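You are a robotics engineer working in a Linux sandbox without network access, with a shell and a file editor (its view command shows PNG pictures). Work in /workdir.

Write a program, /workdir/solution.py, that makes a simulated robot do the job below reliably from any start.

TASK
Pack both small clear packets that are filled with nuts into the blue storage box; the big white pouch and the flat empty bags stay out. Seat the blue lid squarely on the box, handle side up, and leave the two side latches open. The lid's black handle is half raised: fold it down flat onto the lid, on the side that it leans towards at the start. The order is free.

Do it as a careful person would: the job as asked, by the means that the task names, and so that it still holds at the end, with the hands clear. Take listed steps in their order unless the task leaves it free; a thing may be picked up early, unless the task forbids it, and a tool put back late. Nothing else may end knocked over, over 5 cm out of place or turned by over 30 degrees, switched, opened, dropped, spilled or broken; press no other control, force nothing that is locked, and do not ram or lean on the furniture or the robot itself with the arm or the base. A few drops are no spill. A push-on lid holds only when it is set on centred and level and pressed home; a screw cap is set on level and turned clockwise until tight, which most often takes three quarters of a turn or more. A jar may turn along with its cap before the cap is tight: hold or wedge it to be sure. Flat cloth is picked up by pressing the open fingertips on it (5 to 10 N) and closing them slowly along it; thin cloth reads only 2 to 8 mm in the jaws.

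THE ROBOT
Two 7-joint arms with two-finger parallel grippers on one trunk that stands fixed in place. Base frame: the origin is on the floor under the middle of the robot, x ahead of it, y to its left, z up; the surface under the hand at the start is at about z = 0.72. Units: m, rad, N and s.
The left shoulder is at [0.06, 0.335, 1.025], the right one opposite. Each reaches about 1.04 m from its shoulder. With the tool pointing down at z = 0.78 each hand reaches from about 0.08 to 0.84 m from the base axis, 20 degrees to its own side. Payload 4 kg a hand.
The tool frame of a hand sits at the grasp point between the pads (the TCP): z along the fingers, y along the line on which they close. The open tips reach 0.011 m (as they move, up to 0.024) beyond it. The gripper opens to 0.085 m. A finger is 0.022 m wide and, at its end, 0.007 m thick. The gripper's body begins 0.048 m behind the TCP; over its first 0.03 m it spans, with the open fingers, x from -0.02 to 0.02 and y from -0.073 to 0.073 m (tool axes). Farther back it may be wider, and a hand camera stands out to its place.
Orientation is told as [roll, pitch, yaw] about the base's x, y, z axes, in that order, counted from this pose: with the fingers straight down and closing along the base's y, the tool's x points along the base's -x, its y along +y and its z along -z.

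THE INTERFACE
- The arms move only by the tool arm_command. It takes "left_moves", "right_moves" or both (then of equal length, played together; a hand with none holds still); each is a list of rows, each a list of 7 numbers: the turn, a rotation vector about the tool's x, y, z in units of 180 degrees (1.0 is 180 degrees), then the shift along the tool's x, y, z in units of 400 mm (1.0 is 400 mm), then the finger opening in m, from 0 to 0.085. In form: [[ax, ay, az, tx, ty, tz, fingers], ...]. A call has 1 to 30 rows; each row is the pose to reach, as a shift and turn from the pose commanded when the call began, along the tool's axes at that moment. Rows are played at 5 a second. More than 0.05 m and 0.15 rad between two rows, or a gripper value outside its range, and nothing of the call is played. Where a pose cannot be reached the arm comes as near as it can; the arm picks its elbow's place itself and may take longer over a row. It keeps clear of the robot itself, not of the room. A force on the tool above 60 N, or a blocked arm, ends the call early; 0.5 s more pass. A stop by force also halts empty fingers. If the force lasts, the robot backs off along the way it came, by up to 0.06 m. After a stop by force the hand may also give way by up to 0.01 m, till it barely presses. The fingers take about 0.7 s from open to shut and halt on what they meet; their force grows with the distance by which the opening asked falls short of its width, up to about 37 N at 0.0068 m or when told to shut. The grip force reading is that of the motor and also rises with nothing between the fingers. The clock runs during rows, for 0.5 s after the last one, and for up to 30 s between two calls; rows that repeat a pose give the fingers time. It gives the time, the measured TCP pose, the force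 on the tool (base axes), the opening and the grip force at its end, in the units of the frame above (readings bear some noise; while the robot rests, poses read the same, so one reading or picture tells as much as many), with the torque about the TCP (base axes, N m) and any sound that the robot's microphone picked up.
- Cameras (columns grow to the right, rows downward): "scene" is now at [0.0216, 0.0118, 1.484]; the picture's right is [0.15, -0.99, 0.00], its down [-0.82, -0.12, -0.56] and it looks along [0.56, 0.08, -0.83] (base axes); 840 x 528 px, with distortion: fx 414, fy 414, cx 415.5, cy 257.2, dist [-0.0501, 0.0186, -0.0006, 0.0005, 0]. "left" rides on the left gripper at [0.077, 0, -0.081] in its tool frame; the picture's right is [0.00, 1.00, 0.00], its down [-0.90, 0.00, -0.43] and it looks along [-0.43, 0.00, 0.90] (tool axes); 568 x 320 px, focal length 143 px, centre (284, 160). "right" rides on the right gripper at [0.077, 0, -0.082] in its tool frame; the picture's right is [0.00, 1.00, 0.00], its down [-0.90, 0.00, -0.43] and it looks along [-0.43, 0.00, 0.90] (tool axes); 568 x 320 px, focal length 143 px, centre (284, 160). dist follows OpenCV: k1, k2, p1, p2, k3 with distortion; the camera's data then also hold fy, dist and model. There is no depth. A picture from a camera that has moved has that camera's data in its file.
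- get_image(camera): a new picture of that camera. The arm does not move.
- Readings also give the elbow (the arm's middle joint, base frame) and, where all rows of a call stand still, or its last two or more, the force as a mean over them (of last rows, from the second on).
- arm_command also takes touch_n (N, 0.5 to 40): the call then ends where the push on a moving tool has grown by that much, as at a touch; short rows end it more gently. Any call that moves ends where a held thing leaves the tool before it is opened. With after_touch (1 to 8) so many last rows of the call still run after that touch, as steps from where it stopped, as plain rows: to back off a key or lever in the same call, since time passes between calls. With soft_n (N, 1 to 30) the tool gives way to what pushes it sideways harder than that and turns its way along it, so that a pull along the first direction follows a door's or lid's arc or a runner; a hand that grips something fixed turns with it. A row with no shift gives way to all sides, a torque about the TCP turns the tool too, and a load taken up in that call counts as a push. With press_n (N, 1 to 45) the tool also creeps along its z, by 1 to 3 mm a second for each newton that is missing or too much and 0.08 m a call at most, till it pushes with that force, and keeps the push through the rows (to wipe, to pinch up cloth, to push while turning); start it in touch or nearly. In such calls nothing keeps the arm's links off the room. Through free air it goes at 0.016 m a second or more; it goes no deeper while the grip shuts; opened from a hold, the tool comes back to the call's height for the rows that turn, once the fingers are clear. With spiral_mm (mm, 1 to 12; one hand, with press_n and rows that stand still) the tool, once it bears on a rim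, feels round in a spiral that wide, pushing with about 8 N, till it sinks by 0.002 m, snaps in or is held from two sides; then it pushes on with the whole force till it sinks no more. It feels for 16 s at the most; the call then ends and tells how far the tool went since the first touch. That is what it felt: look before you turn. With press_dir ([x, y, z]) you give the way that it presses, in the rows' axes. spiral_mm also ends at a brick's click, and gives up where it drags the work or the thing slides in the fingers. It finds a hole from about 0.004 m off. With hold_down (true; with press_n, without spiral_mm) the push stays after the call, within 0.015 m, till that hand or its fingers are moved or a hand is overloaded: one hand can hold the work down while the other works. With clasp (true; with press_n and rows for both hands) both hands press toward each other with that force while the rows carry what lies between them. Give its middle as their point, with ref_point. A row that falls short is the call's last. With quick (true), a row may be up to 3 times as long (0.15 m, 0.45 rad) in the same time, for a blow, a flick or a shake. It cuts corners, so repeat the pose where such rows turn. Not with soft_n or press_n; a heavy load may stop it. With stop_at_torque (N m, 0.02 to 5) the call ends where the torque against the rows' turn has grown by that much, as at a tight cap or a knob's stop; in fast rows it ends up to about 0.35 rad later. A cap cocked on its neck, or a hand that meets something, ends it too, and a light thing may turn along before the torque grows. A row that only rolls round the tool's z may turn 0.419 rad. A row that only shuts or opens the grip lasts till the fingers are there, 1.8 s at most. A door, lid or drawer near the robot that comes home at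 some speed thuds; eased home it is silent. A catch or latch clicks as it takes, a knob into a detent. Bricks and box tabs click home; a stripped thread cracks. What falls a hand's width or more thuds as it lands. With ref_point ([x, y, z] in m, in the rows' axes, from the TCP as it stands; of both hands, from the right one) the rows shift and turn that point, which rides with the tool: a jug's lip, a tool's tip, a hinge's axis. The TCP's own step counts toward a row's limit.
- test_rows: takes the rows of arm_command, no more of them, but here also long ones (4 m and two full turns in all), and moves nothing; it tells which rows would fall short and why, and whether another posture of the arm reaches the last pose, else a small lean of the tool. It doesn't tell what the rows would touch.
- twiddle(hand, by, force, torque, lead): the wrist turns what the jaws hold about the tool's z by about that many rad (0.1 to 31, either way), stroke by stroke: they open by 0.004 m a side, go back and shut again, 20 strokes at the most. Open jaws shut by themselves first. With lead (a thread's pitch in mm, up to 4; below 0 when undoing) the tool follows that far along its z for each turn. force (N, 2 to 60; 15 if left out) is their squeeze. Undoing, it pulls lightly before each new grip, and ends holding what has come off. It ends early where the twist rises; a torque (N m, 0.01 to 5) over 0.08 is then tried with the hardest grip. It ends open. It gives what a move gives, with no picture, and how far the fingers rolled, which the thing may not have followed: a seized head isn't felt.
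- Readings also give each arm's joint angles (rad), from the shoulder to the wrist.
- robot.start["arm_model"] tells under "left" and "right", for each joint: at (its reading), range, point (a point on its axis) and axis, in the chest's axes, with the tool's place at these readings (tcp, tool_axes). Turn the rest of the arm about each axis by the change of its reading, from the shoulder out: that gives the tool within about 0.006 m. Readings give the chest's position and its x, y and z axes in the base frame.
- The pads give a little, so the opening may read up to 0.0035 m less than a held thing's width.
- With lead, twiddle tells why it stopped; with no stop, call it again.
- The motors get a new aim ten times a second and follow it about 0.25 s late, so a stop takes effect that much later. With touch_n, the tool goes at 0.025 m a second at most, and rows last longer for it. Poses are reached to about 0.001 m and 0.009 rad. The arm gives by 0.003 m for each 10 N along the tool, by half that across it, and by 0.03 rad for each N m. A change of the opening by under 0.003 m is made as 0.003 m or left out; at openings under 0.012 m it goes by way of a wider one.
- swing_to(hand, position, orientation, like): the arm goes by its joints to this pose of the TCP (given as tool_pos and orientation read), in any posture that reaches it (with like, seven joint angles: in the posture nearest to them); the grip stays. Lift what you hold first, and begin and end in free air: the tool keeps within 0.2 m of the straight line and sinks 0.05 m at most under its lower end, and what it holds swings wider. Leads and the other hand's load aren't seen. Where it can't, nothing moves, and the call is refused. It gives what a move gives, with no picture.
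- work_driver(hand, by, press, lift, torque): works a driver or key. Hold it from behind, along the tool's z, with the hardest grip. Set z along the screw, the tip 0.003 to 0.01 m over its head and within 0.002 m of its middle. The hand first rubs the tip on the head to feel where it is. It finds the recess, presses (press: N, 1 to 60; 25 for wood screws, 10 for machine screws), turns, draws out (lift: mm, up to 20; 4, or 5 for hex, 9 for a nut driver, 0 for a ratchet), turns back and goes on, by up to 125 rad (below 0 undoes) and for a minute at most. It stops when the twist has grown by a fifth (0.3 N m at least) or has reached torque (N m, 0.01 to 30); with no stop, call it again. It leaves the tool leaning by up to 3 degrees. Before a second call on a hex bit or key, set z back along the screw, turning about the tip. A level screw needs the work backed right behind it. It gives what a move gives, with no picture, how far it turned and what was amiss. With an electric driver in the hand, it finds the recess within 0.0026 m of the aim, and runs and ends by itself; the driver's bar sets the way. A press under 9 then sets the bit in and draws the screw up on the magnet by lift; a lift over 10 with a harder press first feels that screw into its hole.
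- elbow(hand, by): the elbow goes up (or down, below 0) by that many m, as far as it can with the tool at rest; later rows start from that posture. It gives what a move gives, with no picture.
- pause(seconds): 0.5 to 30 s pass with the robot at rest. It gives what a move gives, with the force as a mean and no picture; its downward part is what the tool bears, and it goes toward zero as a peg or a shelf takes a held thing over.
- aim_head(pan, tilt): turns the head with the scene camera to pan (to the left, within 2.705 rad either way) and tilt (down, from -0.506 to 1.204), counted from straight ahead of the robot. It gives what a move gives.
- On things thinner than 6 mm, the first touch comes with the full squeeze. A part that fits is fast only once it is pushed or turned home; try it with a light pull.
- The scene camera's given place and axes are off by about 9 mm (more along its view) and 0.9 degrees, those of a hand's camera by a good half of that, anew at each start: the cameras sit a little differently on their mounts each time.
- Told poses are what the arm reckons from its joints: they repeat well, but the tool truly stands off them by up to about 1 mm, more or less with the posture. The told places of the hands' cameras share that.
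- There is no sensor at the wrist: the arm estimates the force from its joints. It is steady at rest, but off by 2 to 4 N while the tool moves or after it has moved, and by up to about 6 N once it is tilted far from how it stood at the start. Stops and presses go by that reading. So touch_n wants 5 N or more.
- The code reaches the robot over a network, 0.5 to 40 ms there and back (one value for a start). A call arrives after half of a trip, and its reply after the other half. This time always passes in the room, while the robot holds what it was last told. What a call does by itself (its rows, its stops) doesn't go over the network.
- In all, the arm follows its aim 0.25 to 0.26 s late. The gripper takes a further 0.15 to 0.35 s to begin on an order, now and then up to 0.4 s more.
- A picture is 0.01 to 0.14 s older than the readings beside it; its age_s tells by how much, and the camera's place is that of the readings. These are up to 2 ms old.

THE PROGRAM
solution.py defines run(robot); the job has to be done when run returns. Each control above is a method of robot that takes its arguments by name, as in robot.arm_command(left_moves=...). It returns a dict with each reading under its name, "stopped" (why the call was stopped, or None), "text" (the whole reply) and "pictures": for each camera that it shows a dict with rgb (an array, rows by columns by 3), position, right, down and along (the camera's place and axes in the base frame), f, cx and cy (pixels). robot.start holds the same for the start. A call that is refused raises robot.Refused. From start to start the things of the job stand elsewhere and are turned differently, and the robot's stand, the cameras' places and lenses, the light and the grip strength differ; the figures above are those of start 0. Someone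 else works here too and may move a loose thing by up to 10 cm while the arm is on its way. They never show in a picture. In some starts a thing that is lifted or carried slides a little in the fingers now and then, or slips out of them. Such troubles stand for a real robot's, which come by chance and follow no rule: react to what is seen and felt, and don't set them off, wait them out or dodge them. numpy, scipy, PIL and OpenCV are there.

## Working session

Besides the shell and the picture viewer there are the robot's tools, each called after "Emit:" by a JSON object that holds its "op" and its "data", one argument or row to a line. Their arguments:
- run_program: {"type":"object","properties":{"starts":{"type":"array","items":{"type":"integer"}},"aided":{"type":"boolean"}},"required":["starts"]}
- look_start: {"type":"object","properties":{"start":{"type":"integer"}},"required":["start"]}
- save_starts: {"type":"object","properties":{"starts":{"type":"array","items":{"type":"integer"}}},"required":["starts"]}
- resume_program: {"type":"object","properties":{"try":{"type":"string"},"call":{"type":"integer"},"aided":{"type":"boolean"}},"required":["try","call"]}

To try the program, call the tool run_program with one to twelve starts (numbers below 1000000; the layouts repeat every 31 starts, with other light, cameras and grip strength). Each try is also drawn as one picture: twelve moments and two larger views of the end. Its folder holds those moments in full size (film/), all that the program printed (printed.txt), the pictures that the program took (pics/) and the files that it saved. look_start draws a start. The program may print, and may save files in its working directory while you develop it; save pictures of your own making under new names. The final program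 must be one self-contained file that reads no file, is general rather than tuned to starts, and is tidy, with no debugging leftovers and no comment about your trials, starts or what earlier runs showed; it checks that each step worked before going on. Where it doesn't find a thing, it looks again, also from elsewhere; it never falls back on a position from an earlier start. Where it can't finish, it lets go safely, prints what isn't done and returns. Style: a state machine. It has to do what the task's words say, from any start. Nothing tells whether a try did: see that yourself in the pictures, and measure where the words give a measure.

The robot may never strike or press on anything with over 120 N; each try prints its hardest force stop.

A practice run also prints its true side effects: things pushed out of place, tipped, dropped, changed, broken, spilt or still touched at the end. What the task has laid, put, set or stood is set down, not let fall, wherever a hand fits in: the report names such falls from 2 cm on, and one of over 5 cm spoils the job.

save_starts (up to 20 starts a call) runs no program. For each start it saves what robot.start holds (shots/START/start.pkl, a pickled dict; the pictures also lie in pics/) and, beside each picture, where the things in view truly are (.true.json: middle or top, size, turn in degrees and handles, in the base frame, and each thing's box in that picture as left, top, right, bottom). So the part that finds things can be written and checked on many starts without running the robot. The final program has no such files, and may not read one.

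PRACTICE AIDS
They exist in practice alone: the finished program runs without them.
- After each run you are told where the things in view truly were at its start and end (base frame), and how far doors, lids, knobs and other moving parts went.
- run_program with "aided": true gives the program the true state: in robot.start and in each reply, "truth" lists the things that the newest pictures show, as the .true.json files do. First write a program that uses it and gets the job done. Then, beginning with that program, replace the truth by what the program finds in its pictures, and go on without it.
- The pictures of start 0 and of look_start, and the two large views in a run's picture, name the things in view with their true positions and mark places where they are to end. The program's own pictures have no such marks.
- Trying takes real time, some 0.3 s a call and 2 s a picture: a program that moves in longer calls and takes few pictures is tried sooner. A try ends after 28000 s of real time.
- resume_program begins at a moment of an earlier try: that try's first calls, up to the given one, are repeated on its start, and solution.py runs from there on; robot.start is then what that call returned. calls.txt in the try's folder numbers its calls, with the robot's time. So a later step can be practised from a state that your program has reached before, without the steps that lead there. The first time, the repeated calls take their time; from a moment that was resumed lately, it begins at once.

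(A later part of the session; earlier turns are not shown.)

Emit:
{"op": "run_program", "data": {
  "starts": [5,6,3,27,12,18],
  "aided": true
}}

```text
start 5: the program ran to its end; ended at 252 s after 118 calls; force stops 0; side effects: nut packet was let fall 3 cm into its place; picture: runs/015_start5/film.png
truly, at the start (base frame, m): nut packet middle [0.651, 0.189, 0.75], turned -90.0 degrees; storage box middle [0.971, 0.128, 0.78], turned 177.0 degrees; nut packet middle [0.425, 0.001, 0.73], turned 106.0 degrees; storage box lid middle [0.98, -0.153, 0.73], turned -9.0 degrees; storage box handle middle [0.983, -0.138, 0.759], turned to 54.8 degrees (shut 0.0, open 180.0); small zip bag middle [0.58, -0.208, 0.722]
truly, at the end (base frame, m): storage box middle [0.971, 0.128, 0.78], turned 177.0 degrees; storage box lid middle [0.972, 0.126, 0.843], turned -3.0 degrees; storage box handle middle [0.974, 0.154, 0.849], turned to -0.0 degrees (shut 0.0, open 180.0); small zip bag middle [0.572, 0.384, 0.722]; flour scoop middle [0.6, -0.58, 0.736], turned -86.0 degrees; small zip bag middle [0.582, -0.318, 0.722]; kitchen scale tare button middle [0.674, -0.465, 0.739], slid to -0.0 (shut 0.0, open 0.002)
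truly, parts that move: storage box handle turns from 0 (shut) to 180 (open) degrees: 54.8 at the start, -0 to 57.8 on the way, -0 at the end; kitchen scale tare button slides from 0 (shut) to 2 (open) mm: -0 at the start, -0 to -0 on the way, -0 at the end; right box latch turns from 0 (shut) to 80 (open) degrees: 80 at the start, 80 to 80 on the way, 80 at the end; left box latch turns from 0 (shut) to 80 (open) degrees: 80 at the start, 80 to 80 on the way, 80 at the end

calls 118 cpu 23

start 6: the program ran to its end; ended at 249 s after 125 calls; force stops 0; side effects: none; picture: runs/015_start6/film.png
truly, at the start (base frame, m): nut packet middle [0.6, 0.139, 0.75], turned -90.0 degrees; storage box middle [0.897, 0.107, 0.78], turned -84.0 degrees; nut packet middle [0.297, 0.194, 0.73], turned -128.0 degrees; storage box lid middle [0.835, -0.193, 0.73], turned -19.0 degrees; storage box handle middle [0.84, -0.178, 0.759], turned to 54.8 degrees (shut 0.0, open 180.0); clear tub middle [0.6, 0.139, 0.747], turned -90.0 degrees; small zip bag middle [0.522, 0.334, 0.722]; small zip bag middle [0.53, -0.258, 0.722]; small zip bag middle [0.535, -0.148, 0.722]
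truly, at the end (base frame, m): storage box middle [0.897, 0.107, 0.78], turned -84.0 degrees; storage box lid middle [0.899, 0.107, 0.843], turned 96.0 degrees; storage box handle middle [0.872, 0.105, 0.849], turned to -0.0 degrees (shut 0.0, open 180.0); small zip bag middle [0.532, -0.368, 0.722]; small zip bag middle [0.522, 0.334, 0.722]; flour scoop middle [0.55, -0.63, 0.736], turned -86.0 degrees; kitchen scale tare button middle [0.624, -0.515, 0.739], slid to -0.0 (shut 0.0, open 0.002); small zip bag middle [0.53, -0.258, 0.722]; bowl middle [0.644, 0.353, 0.756], turned -90.0 degrees; spoon middle [0.645, 0.321, 0.769], turned 94.0 degrees
truly, parts that move: storage box handle turns from 0 (shut) to 180 (open) degrees: 54.8 at the start, -0 to 64.8 on the way, -0 at the end; kitchen scale tare button slides from 0 (shut) to 2 (open) mm: -0 at the start, -0 to -0 on the way, -0 at the end; left box latch turns from 0 (shut) to 80 (open) degrees: 80 at the start, 80 to 80 on the way, 80 at the end; right box latch turns from 0 (shut) to 80 (open) degrees: 80 at the start, 80 to 80 on the way, 80 at the end

calls 125 cpu 19

start 3: the program ran to its end; ended at 242 s after 116 calls; force stops 0; side effects: none; picture: runs/015_start3/film.png
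truly, at the start (base frame, m): nut packet middle [0.651, 0.139, 0.75], turned -90.0 degrees; storage box middle [0.889, 0.094, 0.78], turned -90.0 degrees; nut packet middle [0.325, 0.156, 0.73], turned -109.0 degrees; storage box lid middle [0.88, -0.201, 0.73], turned 9.0 degrees; storage box handle middle [0.878, -0.186, 0.759], turned to 54.8 degrees (shut 0.0, open 180.0); small zip bag middle [0.58, -0.258, 0.722]; small zip bag middle [0.585, -0.148, 0.722]; small zip bag middle [0.582, -0.368, 0.722]; torn zip bag middle [0.675, -0.258, 0.722]
truly, at the end (base frame, m): storage box middle [0.89, 0.094, 0.78], turned -90.0 degrees; storage box lid middle [0.893, 0.093, 0.843], turned 90.0 degrees; storage box handle middle [0.865, 0.093, 0.849], turned to -0.0 degrees (shut 0.0, open 180.0); small zip bag middle [0.582, -0.368, 0.722]; small zip bag middle [0.572, 0.334, 0.722]; flour scoop middle [0.6, -0.63, 0.736], turned -86.0 degrees; small zip bag middle [0.58, -0.258, 0.722]; kitchen scale tare button middle [0.674, -0.515, 0.739], slid to -0.0 (shut 0.0, open 0.002)
truly, parts that move: storage box handle turns from 0 (shut) to 180 (open) degrees: 54.8 at the start, -0 to 55.3 on the way, -0 at the end; kitchen scale tare button slides from 0 (shut) to 2 (open) mm: -0 at the start, -0 to -0 on the way, -0 at the end; left box latch turns from 0 (shut) to 80 (open) degrees: 80 at the start, 80 to 80 on the way, 80 at the end; right box latch turns from 0 (shut) to 80 (open) degrees: 80 at the start, 80 to 80 on the way, 80 at the end

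calls 116 cpu 19

start 27: the program ran to its end; ended at 237 s after 116 calls; force stops 0; side effects: none; picture: runs/015_start27/film.png
truly, at the start (base frame, m): nut packet middle [0.651, 0.139, 0.75], turned -90.0 degrees; storage box middle [0.87, 0.125, 0.78], turned 97.0 degrees; nut packet middle [0.475, 0.217, 0.73], turned 38.0 degrees; storage box lid middle [0.961, -0.181, 0.73], turned -38.0 degrees; storage box handle middle [0.971, -0.169, 0.759], turned to 54.8 degrees (shut 0.0, open 180.0); clear tub middle [0.651, 0.139, 0.747], turned -90.0 degrees; small zip bag middle [0.585, -0.148, 0.722]; small zip bag middle [0.572, 0.334, 0.722]; small zip bag middle [0.58, -0.258, 0.722]
truly, at the end (base frame, m): storage box middle [0.87, 0.125, 0.78], turned 97.0 degrees; storage box lid middle [0.872, 0.125, 0.843], turned 97.0 degrees; storage box handle middle [0.845, 0.121, 0.849], turned to -0.0 degrees (shut 0.0, open 180.0); small zip bag middle [0.582, -0.368, 0.722]; small zip bag middle [0.572, 0.334, 0.722]; flour scoop middle [0.6, -0.63, 0.736], turned -86.0 degrees; small zip bag middle [0.58, -0.258, 0.722]; kitchen scale tare button middle [0.674, -0.515, 0.739], slid to -0.0 (shut 0.0, open 0.002)
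truly, parts that move: storage box handle turns from 0 (shut) to 180 (open) degrees: 54.8 at the start, -0 to 54.8 on the way, -0 at the end; kitchen scale tare button slides from 0 (shut) to 2 (open) mm: -0 at the start, -0 to -0 on the way, -0 at the end; right box latch turns from 0 (shut) to 80 (open) degrees: 80 at the start, 80 to 80 on the way, 80 at the end; left box latch turns from 0 (shut) to 80 (open) degrees: 80 at the start, 80 to 80 on the way, 80 at the end

calls 116 cpu 18

start 12: the program ran to its end; ended at 222 s after 107 calls; force stops 0; side effects: none; picture: runs/015_start12/film.png
truly, at the start (base frame, m): nut packet middle [0.601, 0.089, 0.75], turned -90.0 degrees; storage box middle [0.751, 0.089, 0.78], turned -90.0 degrees; nut packet middle [0.331, -0.061, 0.73], turned -179.0 degrees; storage box lid middle [0.798, -0.207, 0.73], turned 26.0 degrees; storage box handle middle [0.791, -0.193, 0.759], turned to 54.8 degrees (shut 0.0, open 180.0); small zip bag middle [0.53, -0.308, 0.722]; small zip bag middle [0.535, -0.198, 0.722]; small zip bag middle [0.532, -0.418, 0.722]; torn zip bag middle [0.625, -0.308, 0.722]; clear tub middle [0.601, 0.089, 0.747], turned -90.0 degrees; small zip bag middle [0.522, 0.284, 0.722]; left box latch middle [0.751, 0.222, 0.82], turned to 80.0 degrees (shut 0.0, open 80.0); spoon middle [0.646, 0.27, 0.769], turned 94.0 degrees; bowl middle [0.644, 0.303, 0.756], turned -90.0 degrees
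truly, at the end (base frame, m): storage box middle [0.751, 0.089, 0.78], turned -90.0 degrees; storage box lid middle [0.752, 0.09, 0.843], turned 90.0 degrees; storage box handle middle [0.724, 0.09, 0.849], turned to -0.0 degrees (shut 0.0, open 180.0); small zip bag middle [0.532, -0.418, 0.722]; small zip bag middle [0.53, -0.308, 0.722]; small zip bag middle [0.522, 0.284, 0.722]; kitchen scale tare button middle [0.624, -0.565, 0.739], slid to -0.0 (shut 0.0, open 0.002); flour scoop middle [0.55, -0.68, 0.736], turned -86.0 degrees; bowl middle [0.644, 0.303, 0.756], turned -90.0 degrees; spoon middle [0.646, 0.27, 0.769], turned 94.0 degrees; torn zip bag middle [0.625, -0.308, 0.722]
truly, parts that move: storage box handle turns from 0 (shut) to 180 (open) degrees: 54.8 at the start, -0 to 56 on the way, -0 at the end; left box latch turns from 0 (shut) to 80 (open) degrees: 80 at the start, 80 to 80 on the way, 80 at the end; kitchen scale tare button slides from 0 (shut) to 2 (open) mm: -0 at the start, -0 to -0 on the way, -0 at the end; right box latch turns from 0 (shut) to 80 (open) degrees: 80 at the start, 80 to 80 on the way, 80 at the end
PICK_PACKET: the packet did not come along
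calls 107 cpu 16

start 18: the program ran to its end; ended at 193 s after 95 calls; force stops 0; side effects: none; picture: runs/015_start18/film.png
truly, at the start (base frame, m): nut packet middle [0.601, 0.089, 0.75], turned -90.0 degrees; storage box middle [0.751, 0.089, 0.78], turned -90.0 degrees; nut packet middle [0.379, -0.011, 0.73], turned -62.0 degrees; storage box lid middle [0.716, -0.24, 0.731], turned -9.0 degrees; storage box handle middle [0.718, -0.224, 0.76], turned to 54.6 degrees (shut 0.0, open 180.0); small zip bag middle [0.53, -0.308, 0.722]; clear tub middle [0.601, 0.089, 0.747], turned -90.0 degrees; small zip bag middle [0.535, -0.198, 0.722]; small zip bag middle [0.532, -0.418, 0.722]; small zip bag middle [0.522, 0.284, 0.722]; left box latch middle [0.751, 0.222, 0.82], turned to 80.0 degrees (shut 0.0, open 80.0); spoon middle [0.646, 0.27, 0.769], turned 94.0 degrees; bowl middle [0.644, 0.303, 0.756], turned -90.0 degrees; right box latch middle [0.751, -0.045, 0.82], turned to 80.0 degrees (shut 0.0, open 80.0)
truly, at the end (base frame, m): storage box middle [0.751, 0.089, 0.78], turned -90.0 degrees; storage box lid middle [0.75, 0.09, 0.843], turned 90.0 degrees; storage box handle middle [0.723, 0.09, 0.849], turned to -0.0 degrees (shut 0.0, open 180.0); small zip bag middle [0.532, -0.418, 0.722]; small zip bag middle [0.53, -0.308, 0.722]; small zip bag middle [0.522, 0.284, 0.722]; kitchen scale tare button middle [0.624, -0.565, 0.739], slid to -0.0 (shut 0.0, open 0.002); flour scoop middle [0.55, -0.68, 0.736], turned -86.0 degrees; bowl middle [0.644, 0.303, 0.756], turned -90.0 degrees; spoon middle [0.646, 0.27, 0.769], turned 94.0 degrees
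truly, parts that move: storage box handle turns from 0 (shut) to 180 (open) degrees: 54.6 at the start, -0 to 57.6 on the way, -0 at the end; left box latch turns from 0 (shut) to 80 (open) degrees: 80 at the start, 80 to 80 on the way, 80 at the end; right box latch turns from 0 (shut) to 80 (open) degrees: 80 at the start, 80 to 80 on the way, 80 at the end; kitchen scale tare button slides from 0 (shut) to 2 (open) mm: -0 at the start, -0 to -0 on the way, -0 at the end

calls 95 cpu 13
```

View /workdir/runs/015_start5/film.png

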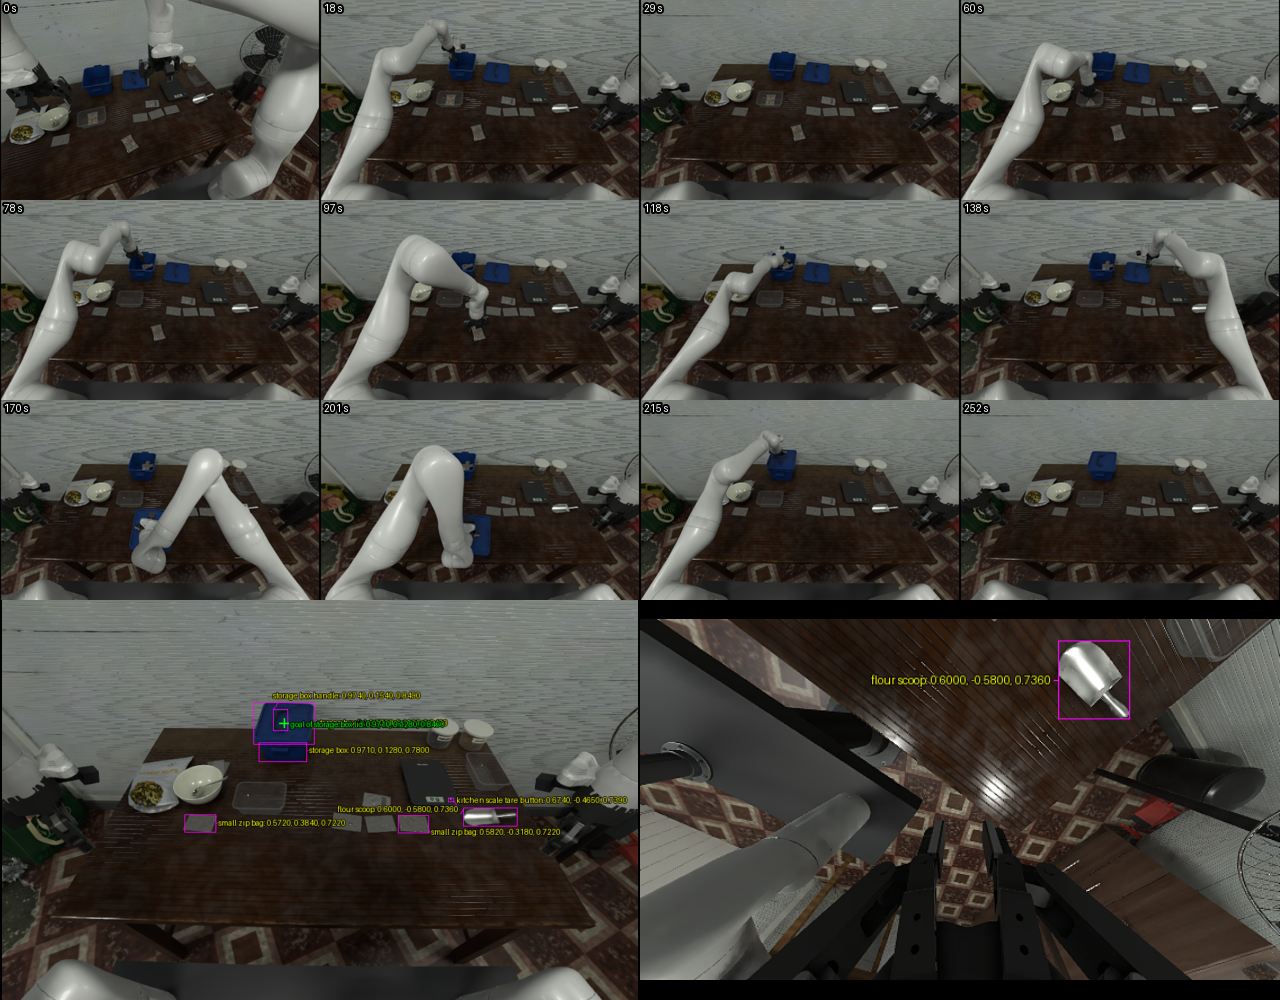

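```bash
cd /workdir; for s in 5 6 3 27 12 18; do echo == $s; grep -h "^#\|^[A-Z]" runs/015_start$s/log.txt | grep -A12 "SEAT_LID" | cut -c1-60 | tr '\n' ';'; echo; done; grep -B14 -A3 "did not come" runs/015_start12/log.txt | cut -c1-200
```

```text
== 5
#89 t=207 SEAT_LID handle 56/57.0 [[1.041, 0.095, 0.737], [1;#101 t=221 CHECK_LID handle 56/57.6 [[1.021, 0.105, 0.752]];#107 t=230 FOLD_HANDLE handle 58/57.6 [[1.021, 0.105, 0.752];#111 t=239 CHECK_LID handle 58/-0.0 [[1.021, 0.105, 0.752]];
== 6
#89 t=192 SEAT_LID handle 61/61.5 [[0.931, 0.112, 0.736], [0;#98 t=204 CHECK_LID handle 61/64.1 [];#104 t=210 FOLD_HANDLE handle 66/64.1 [];#108 t=220 CHECK_LID handle 66/-0.0 [];#114 t=228 FOLD_HANDLE handle 8/-0.0 [];#118 t=236 CHECK_LID handle 8/-0.0 [];
== 3
#90 t=201 SEAT_LID handle 55/54.8 [[0.92, 0.114, 0.735], [0.;#99 t=213 CHECK_LID handle 55/54.9 [];#105 t=219 FOLD_HANDLE handle 57/54.9 [];#109 t=229 CHECK_LID handle 57/-0.0 [];
== 27
#90 t=197 SEAT_LID handle 53/52.6 [[0.894, 0.103, 0.737], [0;#99 t=209 CHECK_LID handle 53/52.3 [];#105 t=216 FOLD_HANDLE handle 54/52.3 [];#109 t=225 CHECK_LID handle 54/-0.0 [];
== 12
#80 t=174 SEAT_LID handle 56/56.0 [[0.75, 0.111, 0.733], [0.;#89 t=184 CHECK_LID handle 56/55.8 [[0.75, 0.111, 0.733], [0;#96 t=199 FOLD_HANDLE handle 57/55.8 [];#100 t=208 CHECK_LID handle 57/-0.0 [];
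== 18
#68 t=144 SEAT_LID handle 55/54.2 [[0.75, 0.115, 0.733], [0.;#77 t=154 CHECK_LID handle 55/57.6 [[0.75, 0.115, 0.733], [0;#84 t=169 FOLD_HANDLE handle 59/57.6 [];#88 t=179 CHECK_LID handle 59/-0.0 [];
#29 t=75 CHECK_BOX handle 55/54.8 [[0.746, 0.096, 0.736], [0.331, -0.061, 0.73]]
   #31 left box sup 0.84 (0.751 0.090 0.7200 y89.7 t0.0) err -0.5 0.6 -0.0 y-0.3
   #31 nuts_in_box 0.114
#31 t=77 SURVEY handle 55/54.8 [[0.746, 0.096, 0.736], [0.331, -0.061, 0.73]]
   #33 scene lid sup 0.95 (0.795 -0.206 0.7199 y26.2 t0.6) err -2.7 0.6 -0.1 y0.2
   #33 scene box sup 0.91 (0.751 0.090 0.7200 y89.7 t0.0) err -0.5 0.6 -0.0 y-0.3
   #33 find_packets [('(0.324 -0.062 0.7400 y90.0 t0.0)', 0.94), ('(0.770 0.440 0.7400 y150.0 t0.0)', 0.4)]
#33 t=81 PICK_PACKET handle 55/54.8 [[0.746, 0.096, 0.736], [0.331, -0.061, 0.73]]
   #33 find_tub ('(0.572 0.114 0.7200 y0.0 t0.0)', 0.37)
   #35 find_packets [('(0.332 -0.060 0.7300 y90.0 t0.0)', 0.92)]
   #38 left (0.332 -0.066 0.7344 y-90.0 t0.2) F=[ 1.3 -0.8  3.9] w=0.0765 g=0.1 stop=in row 15 (left hand): TOUCH; the commanded pose now lies on the row's line, as far along as the tool got
   #40 left (0.332 -0.066 0.7466 y-89.5 t0.4) F=[2.8 0.4 0.2] w=0.0000 g=22.3 stop=
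   #41 left (0.332 -0.066 0.7869 y-89.5 t0.5) F=[2.3 2.4 4.8] w=0.0000 g=23.0 stop=
   #42 left (0.332 -0.066 0.9504 y-89.5 t0.5) F=[2.  1.2 2.1] w=0.0000 g=22.3 stop=
PICK_PACKET: the packet did not come along
#42 t=100 RECOVER handle 55/54.8 [[0.746, 0.096, 0.736], [0.271, -0.139, 0.73]]
   #43 left (0.332 -0.066 0.9497 y-89.5 t0.4) F=[1.7 1.  2.4] w=0.0000 g=22.8 stop=
#43 t=101 SURVEY handle 55/54.8 [[0.746, 0.096, 0.736], [0.271, -0.139, 0.73]]
```

Emit:
{"op": "run_program", "data": {
  "starts": [31,32,33,35,38,39,40,42,44,45,46,47],
  "aided": true
}}

```text
start 31: the program ran to its end; ended at 188 s after 95 calls; force stops 0; side effects: none; picture: runs/016_start31/film.png
truly, at the start (base frame, m): nut packet middle [0.601, 0.139, 0.75], turned -90.0 degrees; storage box middle [0.859, 0.115, 0.78], turned -164.0 degrees; nut packet middle [0.399, 0.131, 0.73], turned 177.0 degrees; storage box lid middle [0.737, -0.182, 0.732], turned 148.0 degrees; storage box handle middle [0.729, -0.195, 0.761], turned to 54.8 degrees (shut 0.0, open 180.0); clear tub middle [0.601, 0.139, 0.747], turned -90.0 degrees; small zip bag middle [0.522, 0.334, 0.722]; right box latch middle [0.731, 0.078, 0.82], turned to 80.0 degrees (shut 0.0, open 80.0); small zip bag middle [0.535, -0.148, 0.722]; small zip bag middle [0.53, -0.258, 0.722]; spoon middle [0.646, 0.32, 0.769], turned 94.0 degrees; bowl middle [0.644, 0.353, 0.756], turned -90.0 degrees
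truly, at the end (base frame, m): storage box middle [0.859, 0.115, 0.78], turned -164.0 degrees; storage box lid middle [0.858, 0.117, 0.843], turned -164.0 degrees; storage box handle middle [0.865, 0.091, 0.849], turned to -0.0 degrees (shut 0.0, open 180.0); small zip bag middle [0.532, -0.368, 0.722]; small zip bag middle [0.522, 0.334, 0.722]; flour scoop middle [0.55, -0.63, 0.736], turned -86.0 degrees; kitchen scale tare button middle [0.624, -0.515, 0.739], slid to -0.0 (shut 0.0, open 0.002); small zip bag middle [0.53, -0.258, 0.722]; bowl middle [0.644, 0.353, 0.756], turned -90.0 degrees; spoon middle [0.646, 0.32, 0.769], turned 94.0 degrees
truly, parts that move: storage box handle turns from 0 (shut) to 180 (open) degrees: 54.8 at the start, -0 to 55.1 on the way, -0 at the end; right box latch turns from 0 (shut) to 80 (open) degrees: 80 at the start, 80 to 80 on the way, 80 at the end; kitchen scale tare button slides from 0 (shut) to 2 (open) mm: -0 at the start, -0 to -0 on the way, -0 at the end; left box latch turns from 0 (shut) to 80 (open) degrees: 80 at the start, 80 to 80 on the way, 80 at the end

calls 95 cpu 12

start 32: the program ran to its end; ended at 572 s after 298 calls; force stops 0; side effects: none; picture: runs/016_start32/film.png
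truly, at the start (base frame, m): nut packet middle [0.601, 0.139, 0.75], turned -90.0 degrees; storage box middle [0.81, 0.096, 0.78], turned 98.0 degrees; nut packet middle [0.381, -0.014, 0.73], turned 172.0 degrees; storage box lid middle [0.934, -0.209, 0.73], turned 84.0 degrees; storage box handle middle [0.918, -0.207, 0.759], turned to 54.8 degrees (shut 0.0, open 180.0); clear tub middle [0.601, 0.139, 0.747], turned -90.0 degrees; small zip bag middle [0.53, -0.258, 0.722]; small zip bag middle [0.532, -0.368, 0.722]; small zip bag middle [0.535, -0.148, 0.722]; torn zip bag middle [0.625, -0.258, 0.722]; small zip bag middle [0.522, 0.334, 0.722]; spoon middle [0.646, 0.32, 0.769], turned 94.0 degrees; bowl middle [0.644, 0.353, 0.756], turned -90.0 degrees; kitchen scale tare button middle [0.624, -0.515, 0.739], slid to -0.0 (shut 0.0, open 0.002); right box latch middle [0.792, 0.228, 0.82], turned to 80.0 degrees (shut 0.0, open 80.0)
truly, at the end (base frame, m): storage box middle [0.833, 0.094, 0.78], turned 99.0 degrees; storage box lid middle [0.836, 0.092, 0.843], turned 99.0 degrees; storage box handle middle [0.809, 0.088, 0.849], turned to -0.0 degrees (shut 0.0, open 180.0); small zip bag middle [0.532, -0.368, 0.722]; small zip bag middle [0.522, 0.334, 0.722]; flour scoop middle [0.55, -0.63, 0.736], turned -86.0 degrees; kitchen scale tare button middle [0.624, -0.515, 0.739], slid to -0.0 (shut 0.0, open 0.002); small zip bag middle [0.53, -0.258, 0.722]; bowl middle [0.644, 0.353, 0.756], turned -90.0 degrees; spoon middle [0.646, 0.32, 0.769], turned 94.0 degrees
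truly, parts that move: storage box handle turns from 0 (shut) to 180 (open) degrees: 54.8 at the start, -0 to 96.4 on the way, -0 at the end; kitchen scale tare button slides from 0 (shut) to 2 (open) mm: -0 at the start, -0 to -0 on the way, -0 at the end; right box latch turns from 0 (shut) to 80 (open) degrees: 80 at the start, 80 to 80 on the way, 80 at the end; left box latch turns from 0 (shut) to 80 (open) degrees: 80 at the start, 80 to 80 on the way, 80 at the end
PICK_LID: the right hand did not arrive: stopped in row 8 (right hand): the held thing left the tool; the commanded pose is now the measured one
calls 298 cpu 20

start 33: the program ran to its end; ended at 224 s after 117 calls; force stops 0; side effects: none; picture: runs/016_start33/film.png
truly, at the start (base frame, m): nut packet middle [0.651, 0.189, 0.75], turned -90.0 degrees; storage box middle [0.851, 0.118, 0.78], turned 102.0 degrees; nut packet middle [0.344, 0.201, 0.73], turned -50.0 degrees; storage box lid middle [0.779, -0.163, 0.732], turned 177.0 degrees; storage box handle middle [0.778, -0.179, 0.76], turned to 54.8 degrees (shut 0.0, open 180.0); clear tub middle [0.651, 0.189, 0.747], turned -90.0 degrees
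truly, at the end (base frame, m): storage box middle [0.851, 0.118, 0.78], turned 102.0 degrees; storage box lid middle [0.854, 0.118, 0.843], turned 102.0 degrees; storage box handle middle [0.827, 0.112, 0.849], turned to -0.0 degrees (shut 0.0, open 180.0); small zip bag middle [0.572, 0.384, 0.722]; flour scoop middle [0.6, -0.58, 0.736], turned -86.0 degrees; small zip bag middle [0.582, -0.318, 0.722]; kitchen scale tare button middle [0.674, -0.465, 0.739], slid to -0.0 (shut 0.0, open 0.002)
truly, parts that move: storage box handle turns from 0 (shut) to 180 (open) degrees: 54.8 at the start, -0 to 57.1 on the way, -0 at the end; kitchen scale tare button slides from 0 (shut) to 2 (open) mm: -0 at the start, -0 to -0 on the way, -0 at the end; right box latch turns from 0 (shut) to 80 (open) degrees: 80 at the start, 80 to 80 on the way, 80 at the end; left box latch turns from 0 (shut) to 80 (open) degrees: 80 at the start, 80 to 80 on the way, 80 at the end

calls 117 cpu 15

start 35: the program ran to its end; ended at 387 s after 203 calls; force stops 0; side effects: none; picture: runs/016_start35/film.png
truly, at the start (base frame, m): nut packet middle [0.65, 0.139, 0.75], turned -90.0 degrees; storage box middle [0.87, 0.103, 0.78], turned -180.0 degrees; nut packet middle [0.309, -0.066, 0.73], turned 151.0 degrees; storage box lid middle [0.83, -0.2, 0.731], turned 130.0 degrees; storage box handle middle [0.818, -0.21, 0.76], turned to 54.7 degrees (shut 0.0, open 180.0); small zip bag middle [0.58, -0.258, 0.722]; small zip bag middle [0.585, -0.148, 0.722]; right box latch middle [0.736, 0.103, 0.82], turned to 80.0 degrees (shut 0.0, open 80.0); clear tub middle [0.65, 0.139, 0.747], turned -90.0 degrees; small zip bag middle [0.582, -0.368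, 0.722]
truly, at the end (base frame, m): storage box middle [0.87, 0.103, 0.78], turned -180.0 degrees; storage box lid middle [0.871, 0.105, 0.843], turned -180.0 degrees; storage box handle middle [0.871, 0.078, 0.849], turned to -0.0 degrees (shut 0.0, open 180.0); small zip bag middle [0.582, -0.368, 0.722]; small zip bag middle [0.572, 0.334, 0.722]; flour scoop middle [0.6, -0.63, 0.736], turned -86.0 degrees; small zip bag middle [0.58, -0.258, 0.722]; kitchen scale tare button middle [0.674, -0.515, 0.739], slid to -0.0 (shut 0.0, open 0.002)
truly, parts that move: storage box handle turns from 0 (shut) to 180 (open) degrees: 54.7 at the start, -0 to 85.8 on the way, -0 at the end; right box latch turns from 0 (shut) to 80 (open) degrees: 80 at the start, 80 to 80 on the way, 80 at the end; kitchen scale tare button slides from 0 (shut) to 2 (open) mm: -0 at the start, -0 to -0 on the way, -0 at the end; left box latch turns from 0 (shut) to 80 (open) degrees: 80 at the start, 80 to 80 on the way, 80 at the end
PICK_LID: the lid is not in the hand as it should be
PICK_LID: the right hand did not arrive: stopped in row 4 (right hand): the held thing left the tool; the commanded pose is now the measured one
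SEAT_LID: the lid did not go down over the rim
calls 203 cpu 25

start 38: the program ran to its end; ended at 235 s after 119 calls; force stops 0; side effects: none; picture: runs/016_start38/film.png
truly, at the start (base frame, m): nut packet middle [0.601, 0.089, 0.75], turned -90.0 degrees; storage box middle [0.751, 0.089, 0.78], turned -90.0 degrees; nut packet middle [0.291, -0.14, 0.73], turned -77.0 degrees; storage box lid middle [0.923, -0.237, 0.73], turned 150.0 degrees; storage box handle middle [0.915, -0.251, 0.759], turned to 54.8 degrees (shut 0.0, open 180.0); small zip bag middle [0.53, -0.308, 0.722]; small zip bag middle [0.535, -0.198, 0.722]
truly, at the end (base frame, m): storage box middle [0.751, 0.089, 0.78], turned -90.0 degrees; storage box lid middle [0.754, 0.089, 0.843], turned 90.0 degrees; storage box handle middle [0.726, 0.089, 0.849], turned to -0.0 degrees (shut 0.0, open 180.0); small zip bag middle [0.532, -0.418, 0.722]; small zip bag middle [0.53, -0.308, 0.722]; small zip bag middle [0.522, 0.284, 0.722]; kitchen scale tare button middle [0.624, -0.565, 0.739], slid to -0.0 (shut 0.0, open 0.002); flour scoop middle [0.55, -0.68, 0.736], turned -86.0 degrees; bowl middle [0.644, 0.303, 0.756], turned -90.0 degrees; spoon middle [0.646, 0.27, 0.769], turned 94.0 degrees
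truly, parts that move: storage box handle turns from 0 (shut) to 180 (open) degrees: 54.8 at the start, -0 to 59.9 on the way, -0 at the end; kitchen scale tare button slides from 0 (shut) to 2 (open) mm: -0 at the start, -0 to -0 on the way, -0 at the end; left box latch turns from 0 (shut) to 80 (open) degrees: 80 at the start, 80 to 80 on the way, 80 at the end; right box latch turns from 0 (shut) to 80 (open) degrees: 80 at the start, 80 to 80 on the way, 80 at the end

calls 119 cpu 15

start 39: the program ran to its end; ended at 254 s after 127 calls; force stops 0; side effects: none; picture: runs/016_start39/film.png
truly, at the start (base frame, m): nut packet middle [0.601, 0.139, 0.75], turned -90.0 degrees; storage box middle [0.751, 0.139, 0.78], turned -90.0 degrees; nut packet middle [0.3, -0.09, 0.73], turned -2.0 degrees; storage box lid middle [0.772, -0.189, 0.732], turned -165.0 degrees; storage box handle middle [0.776, -0.204, 0.76], turned to 54.9 degrees (shut 0.0, open 180.0); clear tub middle [0.601, 0.139, 0.747], turned -90.0 degrees; right box latch middle [0.751, 0.005, 0.82], turned to 80.0 degrees (shut 0.0, open 80.0); small zip bag middle [0.522, 0.334, 0.722]; left box latch middle [0.751, 0.272, 0.82], turned to 80.0 degrees (shut 0.0, open 80.0)
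truly, at the end (base frame, m): storage box middle [0.751, 0.139, 0.78], turned -90.0 degrees; storage box lid middle [0.753, 0.138, 0.843], turned 90.0 degrees; storage box handle middle [0.726, 0.138, 0.849], turned to -0.0 degrees (shut 0.0, open 180.0); small zip bag middle [0.532, -0.368, 0.722]; small zip bag middle [0.522, 0.334, 0.722]; flour scoop middle [0.55, -0.63, 0.736], turned -86.0 degrees; kitchen scale tare button middle [0.624, -0.515, 0.739], slid to -0.0 (shut 0.0, open 0.002); small zip bag middle [0.53, -0.258, 0.722]; bowl middle [0.644, 0.353, 0.756], turned -90.0 degrees; spoon middle [0.646, 0.32, 0.769], turned 94.0 degrees
truly, parts that move: storage box handle turns from 0 (shut) to 180 (open) degrees: 54.9 at the start, -0 to 56 on the way, -0 at the end; right box latch turns from 0 (shut) to 80 (open) degrees: 80 at the start, 80 to 80 on the way, 80 at the end; left box latch turns from 0 (shut) to 80 (open) degrees: 80 at the start, 80 to 80 on the way, 80 at the end; kitchen scale tare button slides from 0 (shut) to 2 (open) mm: -0 at the start, -0 to -0 on the way, -0 at the end
PICK_LID: the right hand did not arrive: it fell short
calls 127 cpu 17

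start 40: the program ran to its end; ended at 234 s after 119 calls; force stops 0; side effects: none; picture: runs/016_start40/film.png
truly, at the start (base frame, m): nut packet middle [0.601, 0.139, 0.75], turned -90.0 degrees; storage box middle [0.892, 0.115, 0.78], turned 169.0 degrees; nut packet middle [0.413, -0.146, 0.73], turned -14.0 degrees; storage box lid middle [0.745, -0.198, 0.732], turned 62.0 degrees; storage box handle middle [0.731, -0.19, 0.76], turned to 54.7 degrees (shut 0.0, open 180.0); clear tub middle [0.601, 0.139, 0.747], turned -90.0 degrees; small zip bag middle [0.522, 0.334, 0.722]; small zip bag middle [0.53, -0.258, 0.722]; right box latch middle [0.761, 0.141, 0.82], turned to 80.0 degrees (shut 0.0, open 80.0); small zip bag middle [0.535, -0.148, 0.722]; spoon middle [0.646, 0.32, 0.769], turned 94.0 degrees; small zip bag middle [0.532, -0.368, 0.722]; bowl middle [0.644, 0.353, 0.756], turned -90.0 degrees; torn zip bag middle [0.625, -0.257, 0.722]
truly, at the end (base frame, m): storage box middle [0.892, 0.115, 0.78], turned 169.0 degrees; storage box lid middle [0.892, 0.114, 0.843], turned -11.0 degrees; storage box handle middle [0.898, 0.141, 0.849], turned to -0.0 degrees (shut 0.0, open 180.0); small zip bag middle [0.532, -0.368, 0.722]; small zip bag middle [0.522, 0.334, 0.722]; flour scoop middle [0.55, -0.63, 0.736], turned -86.0 degrees; kitchen scale tare button middle [0.624, -0.515, 0.739], slid to -0.0 (shut 0.0, open 0.002); small zip bag middle [0.53, -0.258, 0.722]; bowl middle [0.644, 0.353, 0.756], turned -90.0 degrees; spoon middle [0.646, 0.32, 0.769], turned 94.0 degrees
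truly, parts that move: storage box handle turns from 0 (shut) to 180 (open) degrees: 54.7 at the start, -0 to 54.7 on the way, -0 at the end; right box latch turns from 0 (shut) to 80 (open) degrees: 80 at the start, 80 to 80 on the way, 80 at the end; kitchen scale tare button slides from 0 (shut) to 2 (open) mm: -0 at the start, -0 to -0 on the way, -0 at the end; left box latch turns from 0 (shut) to 80 (open) degrees: 80 at the start, 80 to 80 on the way, 80 at the end

calls 119 cpu 16

start 42: the program ran to its end; ended at 256 s after 130 calls; force stops 0; side effects: none; picture: runs/016_start42/film.png
truly, at the start (base frame, m): nut packet middle [0.651, 0.139, 0.75], turned -90.0 degrees; storage box middle [0.801, 0.139, 0.78], turned -90.0 degrees; nut packet middle [0.294, 0.253, 0.73], turned 178.0 degrees; storage box lid middle [0.881, -0.192, 0.73], turned 86.0 degrees; storage box handle middle [0.865, -0.191, 0.759], turned to 54.8 degrees (shut 0.0, open 180.0); clear tub middle [0.651, 0.139, 0.747], turned -90.0 degrees; small zip bag middle [0.572, 0.334, 0.722]; spoon middle [0.696, 0.32, 0.769], turned 94.0 degrees; bowl middle [0.694, 0.353, 0.756], turned -90.0 degrees; left box latch middle [0.801, 0.272, 0.82], turned to 80.0 degrees (shut 0.0, open 80.0); right box latch middle [0.801, 0.005, 0.82], turned to 80.0 degrees (shut 0.0, open 80.0)
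truly, at the end (base frame, m): storage box middle [0.801, 0.139, 0.78], turned -90.0 degrees; storage box lid middle [0.803, 0.138, 0.843], turned 90.0 degrees; storage box handle middle [0.775, 0.139, 0.849], turned to -0.0 degrees (shut 0.0, open 180.0); small zip bag middle [0.582, -0.368, 0.722]; small zip bag middle [0.572, 0.334, 0.722]; flour scoop middle [0.6, -0.63, 0.736], turned -86.0 degrees; small zip bag middle [0.58, -0.258, 0.722]; kitchen scale tare button middle [0.674, -0.515, 0.739], slid to -0.0 (shut 0.0, open 0.002)
truly, parts that move: storage box handle turns from 0 (shut) to 180 (open) degrees: 54.8 at the start, -0 to 54.8 on the way, -0 at the end; left box latch turns from 0 (shut) to 80 (open) degrees: 80 at the start, 80 to 80 on the way, 80 at the end; right box latch turns from 0 (shut) to 80 (open) degrees: 80 at the start, 80 to 80 on the way, 80 at the end; kitchen scale tare button slides from 0 (shut) to 2 (open) mm: -0 at the start, -0 to -0 on the way, -0 at the end
PICK_LID: the handle is not between the fingers
calls 130 cpu 18

start 44: the program ran to its end; ended at 385 s after 193 calls; force stops 0; side effects: none; picture: runs/016_start44/film.png
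truly, at the start (base frame, m): nut packet middle [0.601, 0.239, 0.75], turned -90.0 degrees; storage box middle [0.751, 0.239, 0.78], turned -90.0 degrees; nut packet middle [0.475, 0.142, 0.73], turned 6.0 degrees; storage box lid middle [0.929, -0.07, 0.73], turned 140.0 degrees; storage box handle middle [0.919, -0.082, 0.759], turned to 54.8 degrees (shut 0.0, open 180.0); clear tub middle [0.601, 0.239, 0.747], turned -90.0 degrees; small zip bag middle [0.53, -0.158, 0.722]; small zip bag middle [0.535, -0.048, 0.722]; small zip bag middle [0.522, 0.434, 0.722]; left box latch middle [0.751, 0.372, 0.82], turned to 80.0 degrees (shut 0.0, open 80.0); spoon middle [0.646, 0.42, 0.769], turned 94.0 degrees; small zip bag middle [0.532, -0.268, 0.722]; bowl middle [0.644, 0.453, 0.756], turned -90.0 degrees; torn zip bag middle [0.625, -0.158, 0.722]; right box latch middle [0.751, 0.105, 0.82], turned to 80.0 degrees (shut 0.0, open 80.0)
truly, at the end (base frame, m): storage box middle [0.78, 0.162, 0.78], turned -90.0 degrees; storage box lid middle [0.781, 0.162, 0.843], turned 90.0 degrees; storage box handle middle [0.783, 0.162, 0.876], turned to 93.4 degrees (shut 0.0, open 180.0); small zip bag middle [0.522, 0.434, 0.722]; flour scoop middle [0.55, -0.53, 0.736], turned -86.0 degrees; kitchen scale tare button middle [0.624, -0.415, 0.739], slid to -0.0 (shut 0.0, open 0.002); small zip bag middle [0.532, -0.268, 0.722]; bowl middle [0.644, 0.453, 0.756], turned -90.0 degrees; spoon middle [0.646, 0.42, 0.769], turned 94.0 degrees
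truly, parts that move: storage box handle turns from 0 (shut) to 180 (open) degrees: 54.8 at the start, 49.2 to 93.9 on the way, 93.4 at the end; left box latch turns from 0 (shut) to 80 (open) degrees: 80 at the start, 80 to 80 on the way, 80 at the end; right box latch turns from 0 (shut) to 80 (open) degrees: 80 at the start, 80 to 80 on the way, 80 at the end; kitchen scale tare button slides from 0 (shut) to 2 (open) mm: -0 at the start, -0 to -0 on the way, -0 at the end
PICK_LID: the right hand did not arrive: stopped in row 5 (right hand): the held thing left the tool; the commanded pose is now the measured one
CHECK_LID: the left hand did not arrive: it fell short
CHECK_LID: the left hand did not arrive: it fell short
CHECK_LID: the left hand did not arrive: it fell short
CHECK_LID: the left hand did not arrive: it fell short
Not done: handle not folded
calls 193 cpu 30

start 45: the program ran to its end; ended at 231 s after 117 calls; force stops 0; side effects: none; picture: runs/016_start45/film.png
truly, at the start (base frame, m): nut packet middle [0.6, 0.189, 0.75], turned -90.0 degrees; storage box middle [0.751, 0.189, 0.78], turned -90.0 degrees; nut packet middle [0.473, 0.185, 0.73], turned 11.0 degrees; storage box lid middle [0.86, -0.143, 0.73], turned 168.0 degrees; storage box handle middle [0.857, -0.158, 0.759], turned to 54.8 degrees (shut 0.0, open 180.0); small zip bag middle [0.53, -0.208, 0.722]; small zip bag middle [0.535, -0.098, 0.722]; clear tub middle [0.6, 0.189, 0.747], turned -90.0 degrees; small zip bag middle [0.532, -0.318, 0.722]; torn zip bag middle [0.625, -0.208, 0.722]
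truly, at the end (base frame, m): storage box middle [0.751, 0.189, 0.78], turned -90.0 degrees; storage box lid middle [0.753, 0.188, 0.843], turned 90.0 degrees; storage box handle middle [0.725, 0.188, 0.849], turned to -0.0 degrees (shut 0.0, open 180.0); small zip bag middle [0.522, 0.384, 0.722]; flour scoop middle [0.55, -0.58, 0.736], turned -86.0 degrees; small zip bag middle [0.532, -0.318, 0.722]; kitchen scale tare button middle [0.624, -0.465, 0.739], slid to -0.0 (shut 0.0, open 0.002); bowl middle [0.644, 0.403, 0.756], turned -90.0 degrees; spoon middle [0.645, 0.371, 0.769], turned 94.0 degrees; small zip bag middle [0.53, -0.208, 0.722]
truly, parts that move: storage box handle turns from 0 (shut) to 180 (open) degrees: 54.8 at the start, -0 to 56.8 on the way, -0 at the end; kitchen scale tare button slides from 0 (shut) to 2 (open) mm: -0 at the start, -0 to -0 on the way, -0 at the end; left box latch turns from 0 (shut) to 80 (open) degrees: 80 at the start, 80 to 80 on the way, 80 at the end; right box latch turns from 0 (shut) to 80 (open) degrees: 80 at the start, 80 to 80 on the way, 80 at the end

calls 117 cpu 15

start 46: the program ran to its end; ended at 236 s after 122 calls; force stops 0; side effects: none; picture: runs/016_start46/film.png
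truly, at the start (base frame, m): nut packet middle [0.6, 0.089, 0.75], turned -90.0 degrees; storage box middle [0.889, 0.092, 0.78], turned 10.0 degrees; nut packet middle [0.409, 0.22, 0.73], turned 133.0 degrees; storage box lid middle [0.932, -0.258, 0.73], turned -14.0 degrees; storage box handle middle [0.936, -0.243, 0.759], turned to 54.8 degrees (shut 0.0, open 180.0); small zip bag middle [0.535, -0.198, 0.722]; small zip bag middle [0.53, -0.308, 0.722]; torn zip bag middle [0.625, -0.308, 0.722]; small zip bag middle [0.532, -0.418, 0.722]
truly, at the end (base frame, m): storage box middle [0.889, 0.092, 0.78], turned 10.0 degrees; storage box lid middle [0.89, 0.09, 0.843], turned 10.0 degrees; storage box handle middle [0.886, 0.117, 0.849], turned to -0.0 degrees (shut 0.0, open 180.0); small zip bag middle [0.532, -0.418, 0.722]; small zip bag middle [0.53, -0.308, 0.722]; small zip bag middle [0.522, 0.284, 0.722]; kitchen scale tare button middle [0.624, -0.565, 0.739], slid to -0.0 (shut 0.0, open 0.002); flour scoop middle [0.55, -0.68, 0.736], turned -86.0 degrees; bowl middle [0.644, 0.303, 0.756], turned -90.0 degrees; spoon middle [0.645, 0.271, 0.769], turned 94.0 degrees
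truly, parts that move: storage box handle turns from 0 (shut) to 180 (open) degrees: 54.8 at the start, -0 to 59.9 on the way, -0 at the end; kitchen scale tare button slides from 0 (shut) to 2 (open) mm: -0 at the start, -0 to -0 on the way, -0 at the end; left box latch turns from 0 (shut) to 80 (open) degrees: 80 at the start, 80 to 80 on the way, 80 at the end; right box latch turns from 0 (shut) to 80 (open) degrees: 80 at the start, 80 to 80 on the way, 80 at the end

calls 122 cpu 16

start 47: the program ran to its end; ended at 241 s after 117 calls; force stops 0; side effects: none; picture: runs/016_start47/film.png
truly, at the start (base frame, m): nut packet middle [0.651, 0.139, 0.75], turned -90.0 degrees; storage box middle [0.917, 0.181, 0.78], turned -3.0 degrees; nut packet middle [0.463, -0.141, 0.73], turned 3.0 degrees; storage box lid middle [0.898, -0.085, 0.73], turned 83.0 degrees; storage box handle middle [0.882, -0.083, 0.759], turned to 54.8 degrees (shut 0.0, open 180.0); small zip bag middle [0.585, -0.148, 0.722]; small zip bag middle [0.58, -0.258, 0.722]; small zip bag middle [0.582, -0.368, 0.722]; torn zip bag middle [0.675, -0.258, 0.722]
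truly, at the end (base frame, m): storage box middle [0.917, 0.181, 0.78], turned -3.0 degrees; storage box lid middle [0.918, 0.179, 0.843], turned -3.0 degrees; storage box handle middle [0.92, 0.206, 0.849], turned to -0.0 degrees (shut 0.0, open 180.0); small zip bag middle [0.582, -0.368, 0.722]; small zip bag middle [0.572, 0.334, 0.722]; flour scoop middle [0.6, -0.63, 0.736], turned -86.0 degrees; small zip bag middle [0.58, -0.258, 0.722]; kitchen scale tare button middle [0.674, -0.515, 0.739], slid to -0.0 (shut 0.0, open 0.002)
truly, parts that move: storage box handle turns from 0 (shut) to 180 (open) degrees: 54.8 at the start, -0 to 59.7 on the way, -0 at the end; kitchen scale tare button slides from 0 (shut) to 2 (open) mm: -0 at the start, -0 to -0 on the way, -0 at the end; left box latch turns from 0 (shut) to 80 (open) degrees: 80 at the start, 80 to 80 on the way, 80 at the end; right box latch turns from 0 (shut) to 80 (open) degrees: 80 at the start, 80 to 80 on the way, 80 at the end

calls 117 cpu 17
```

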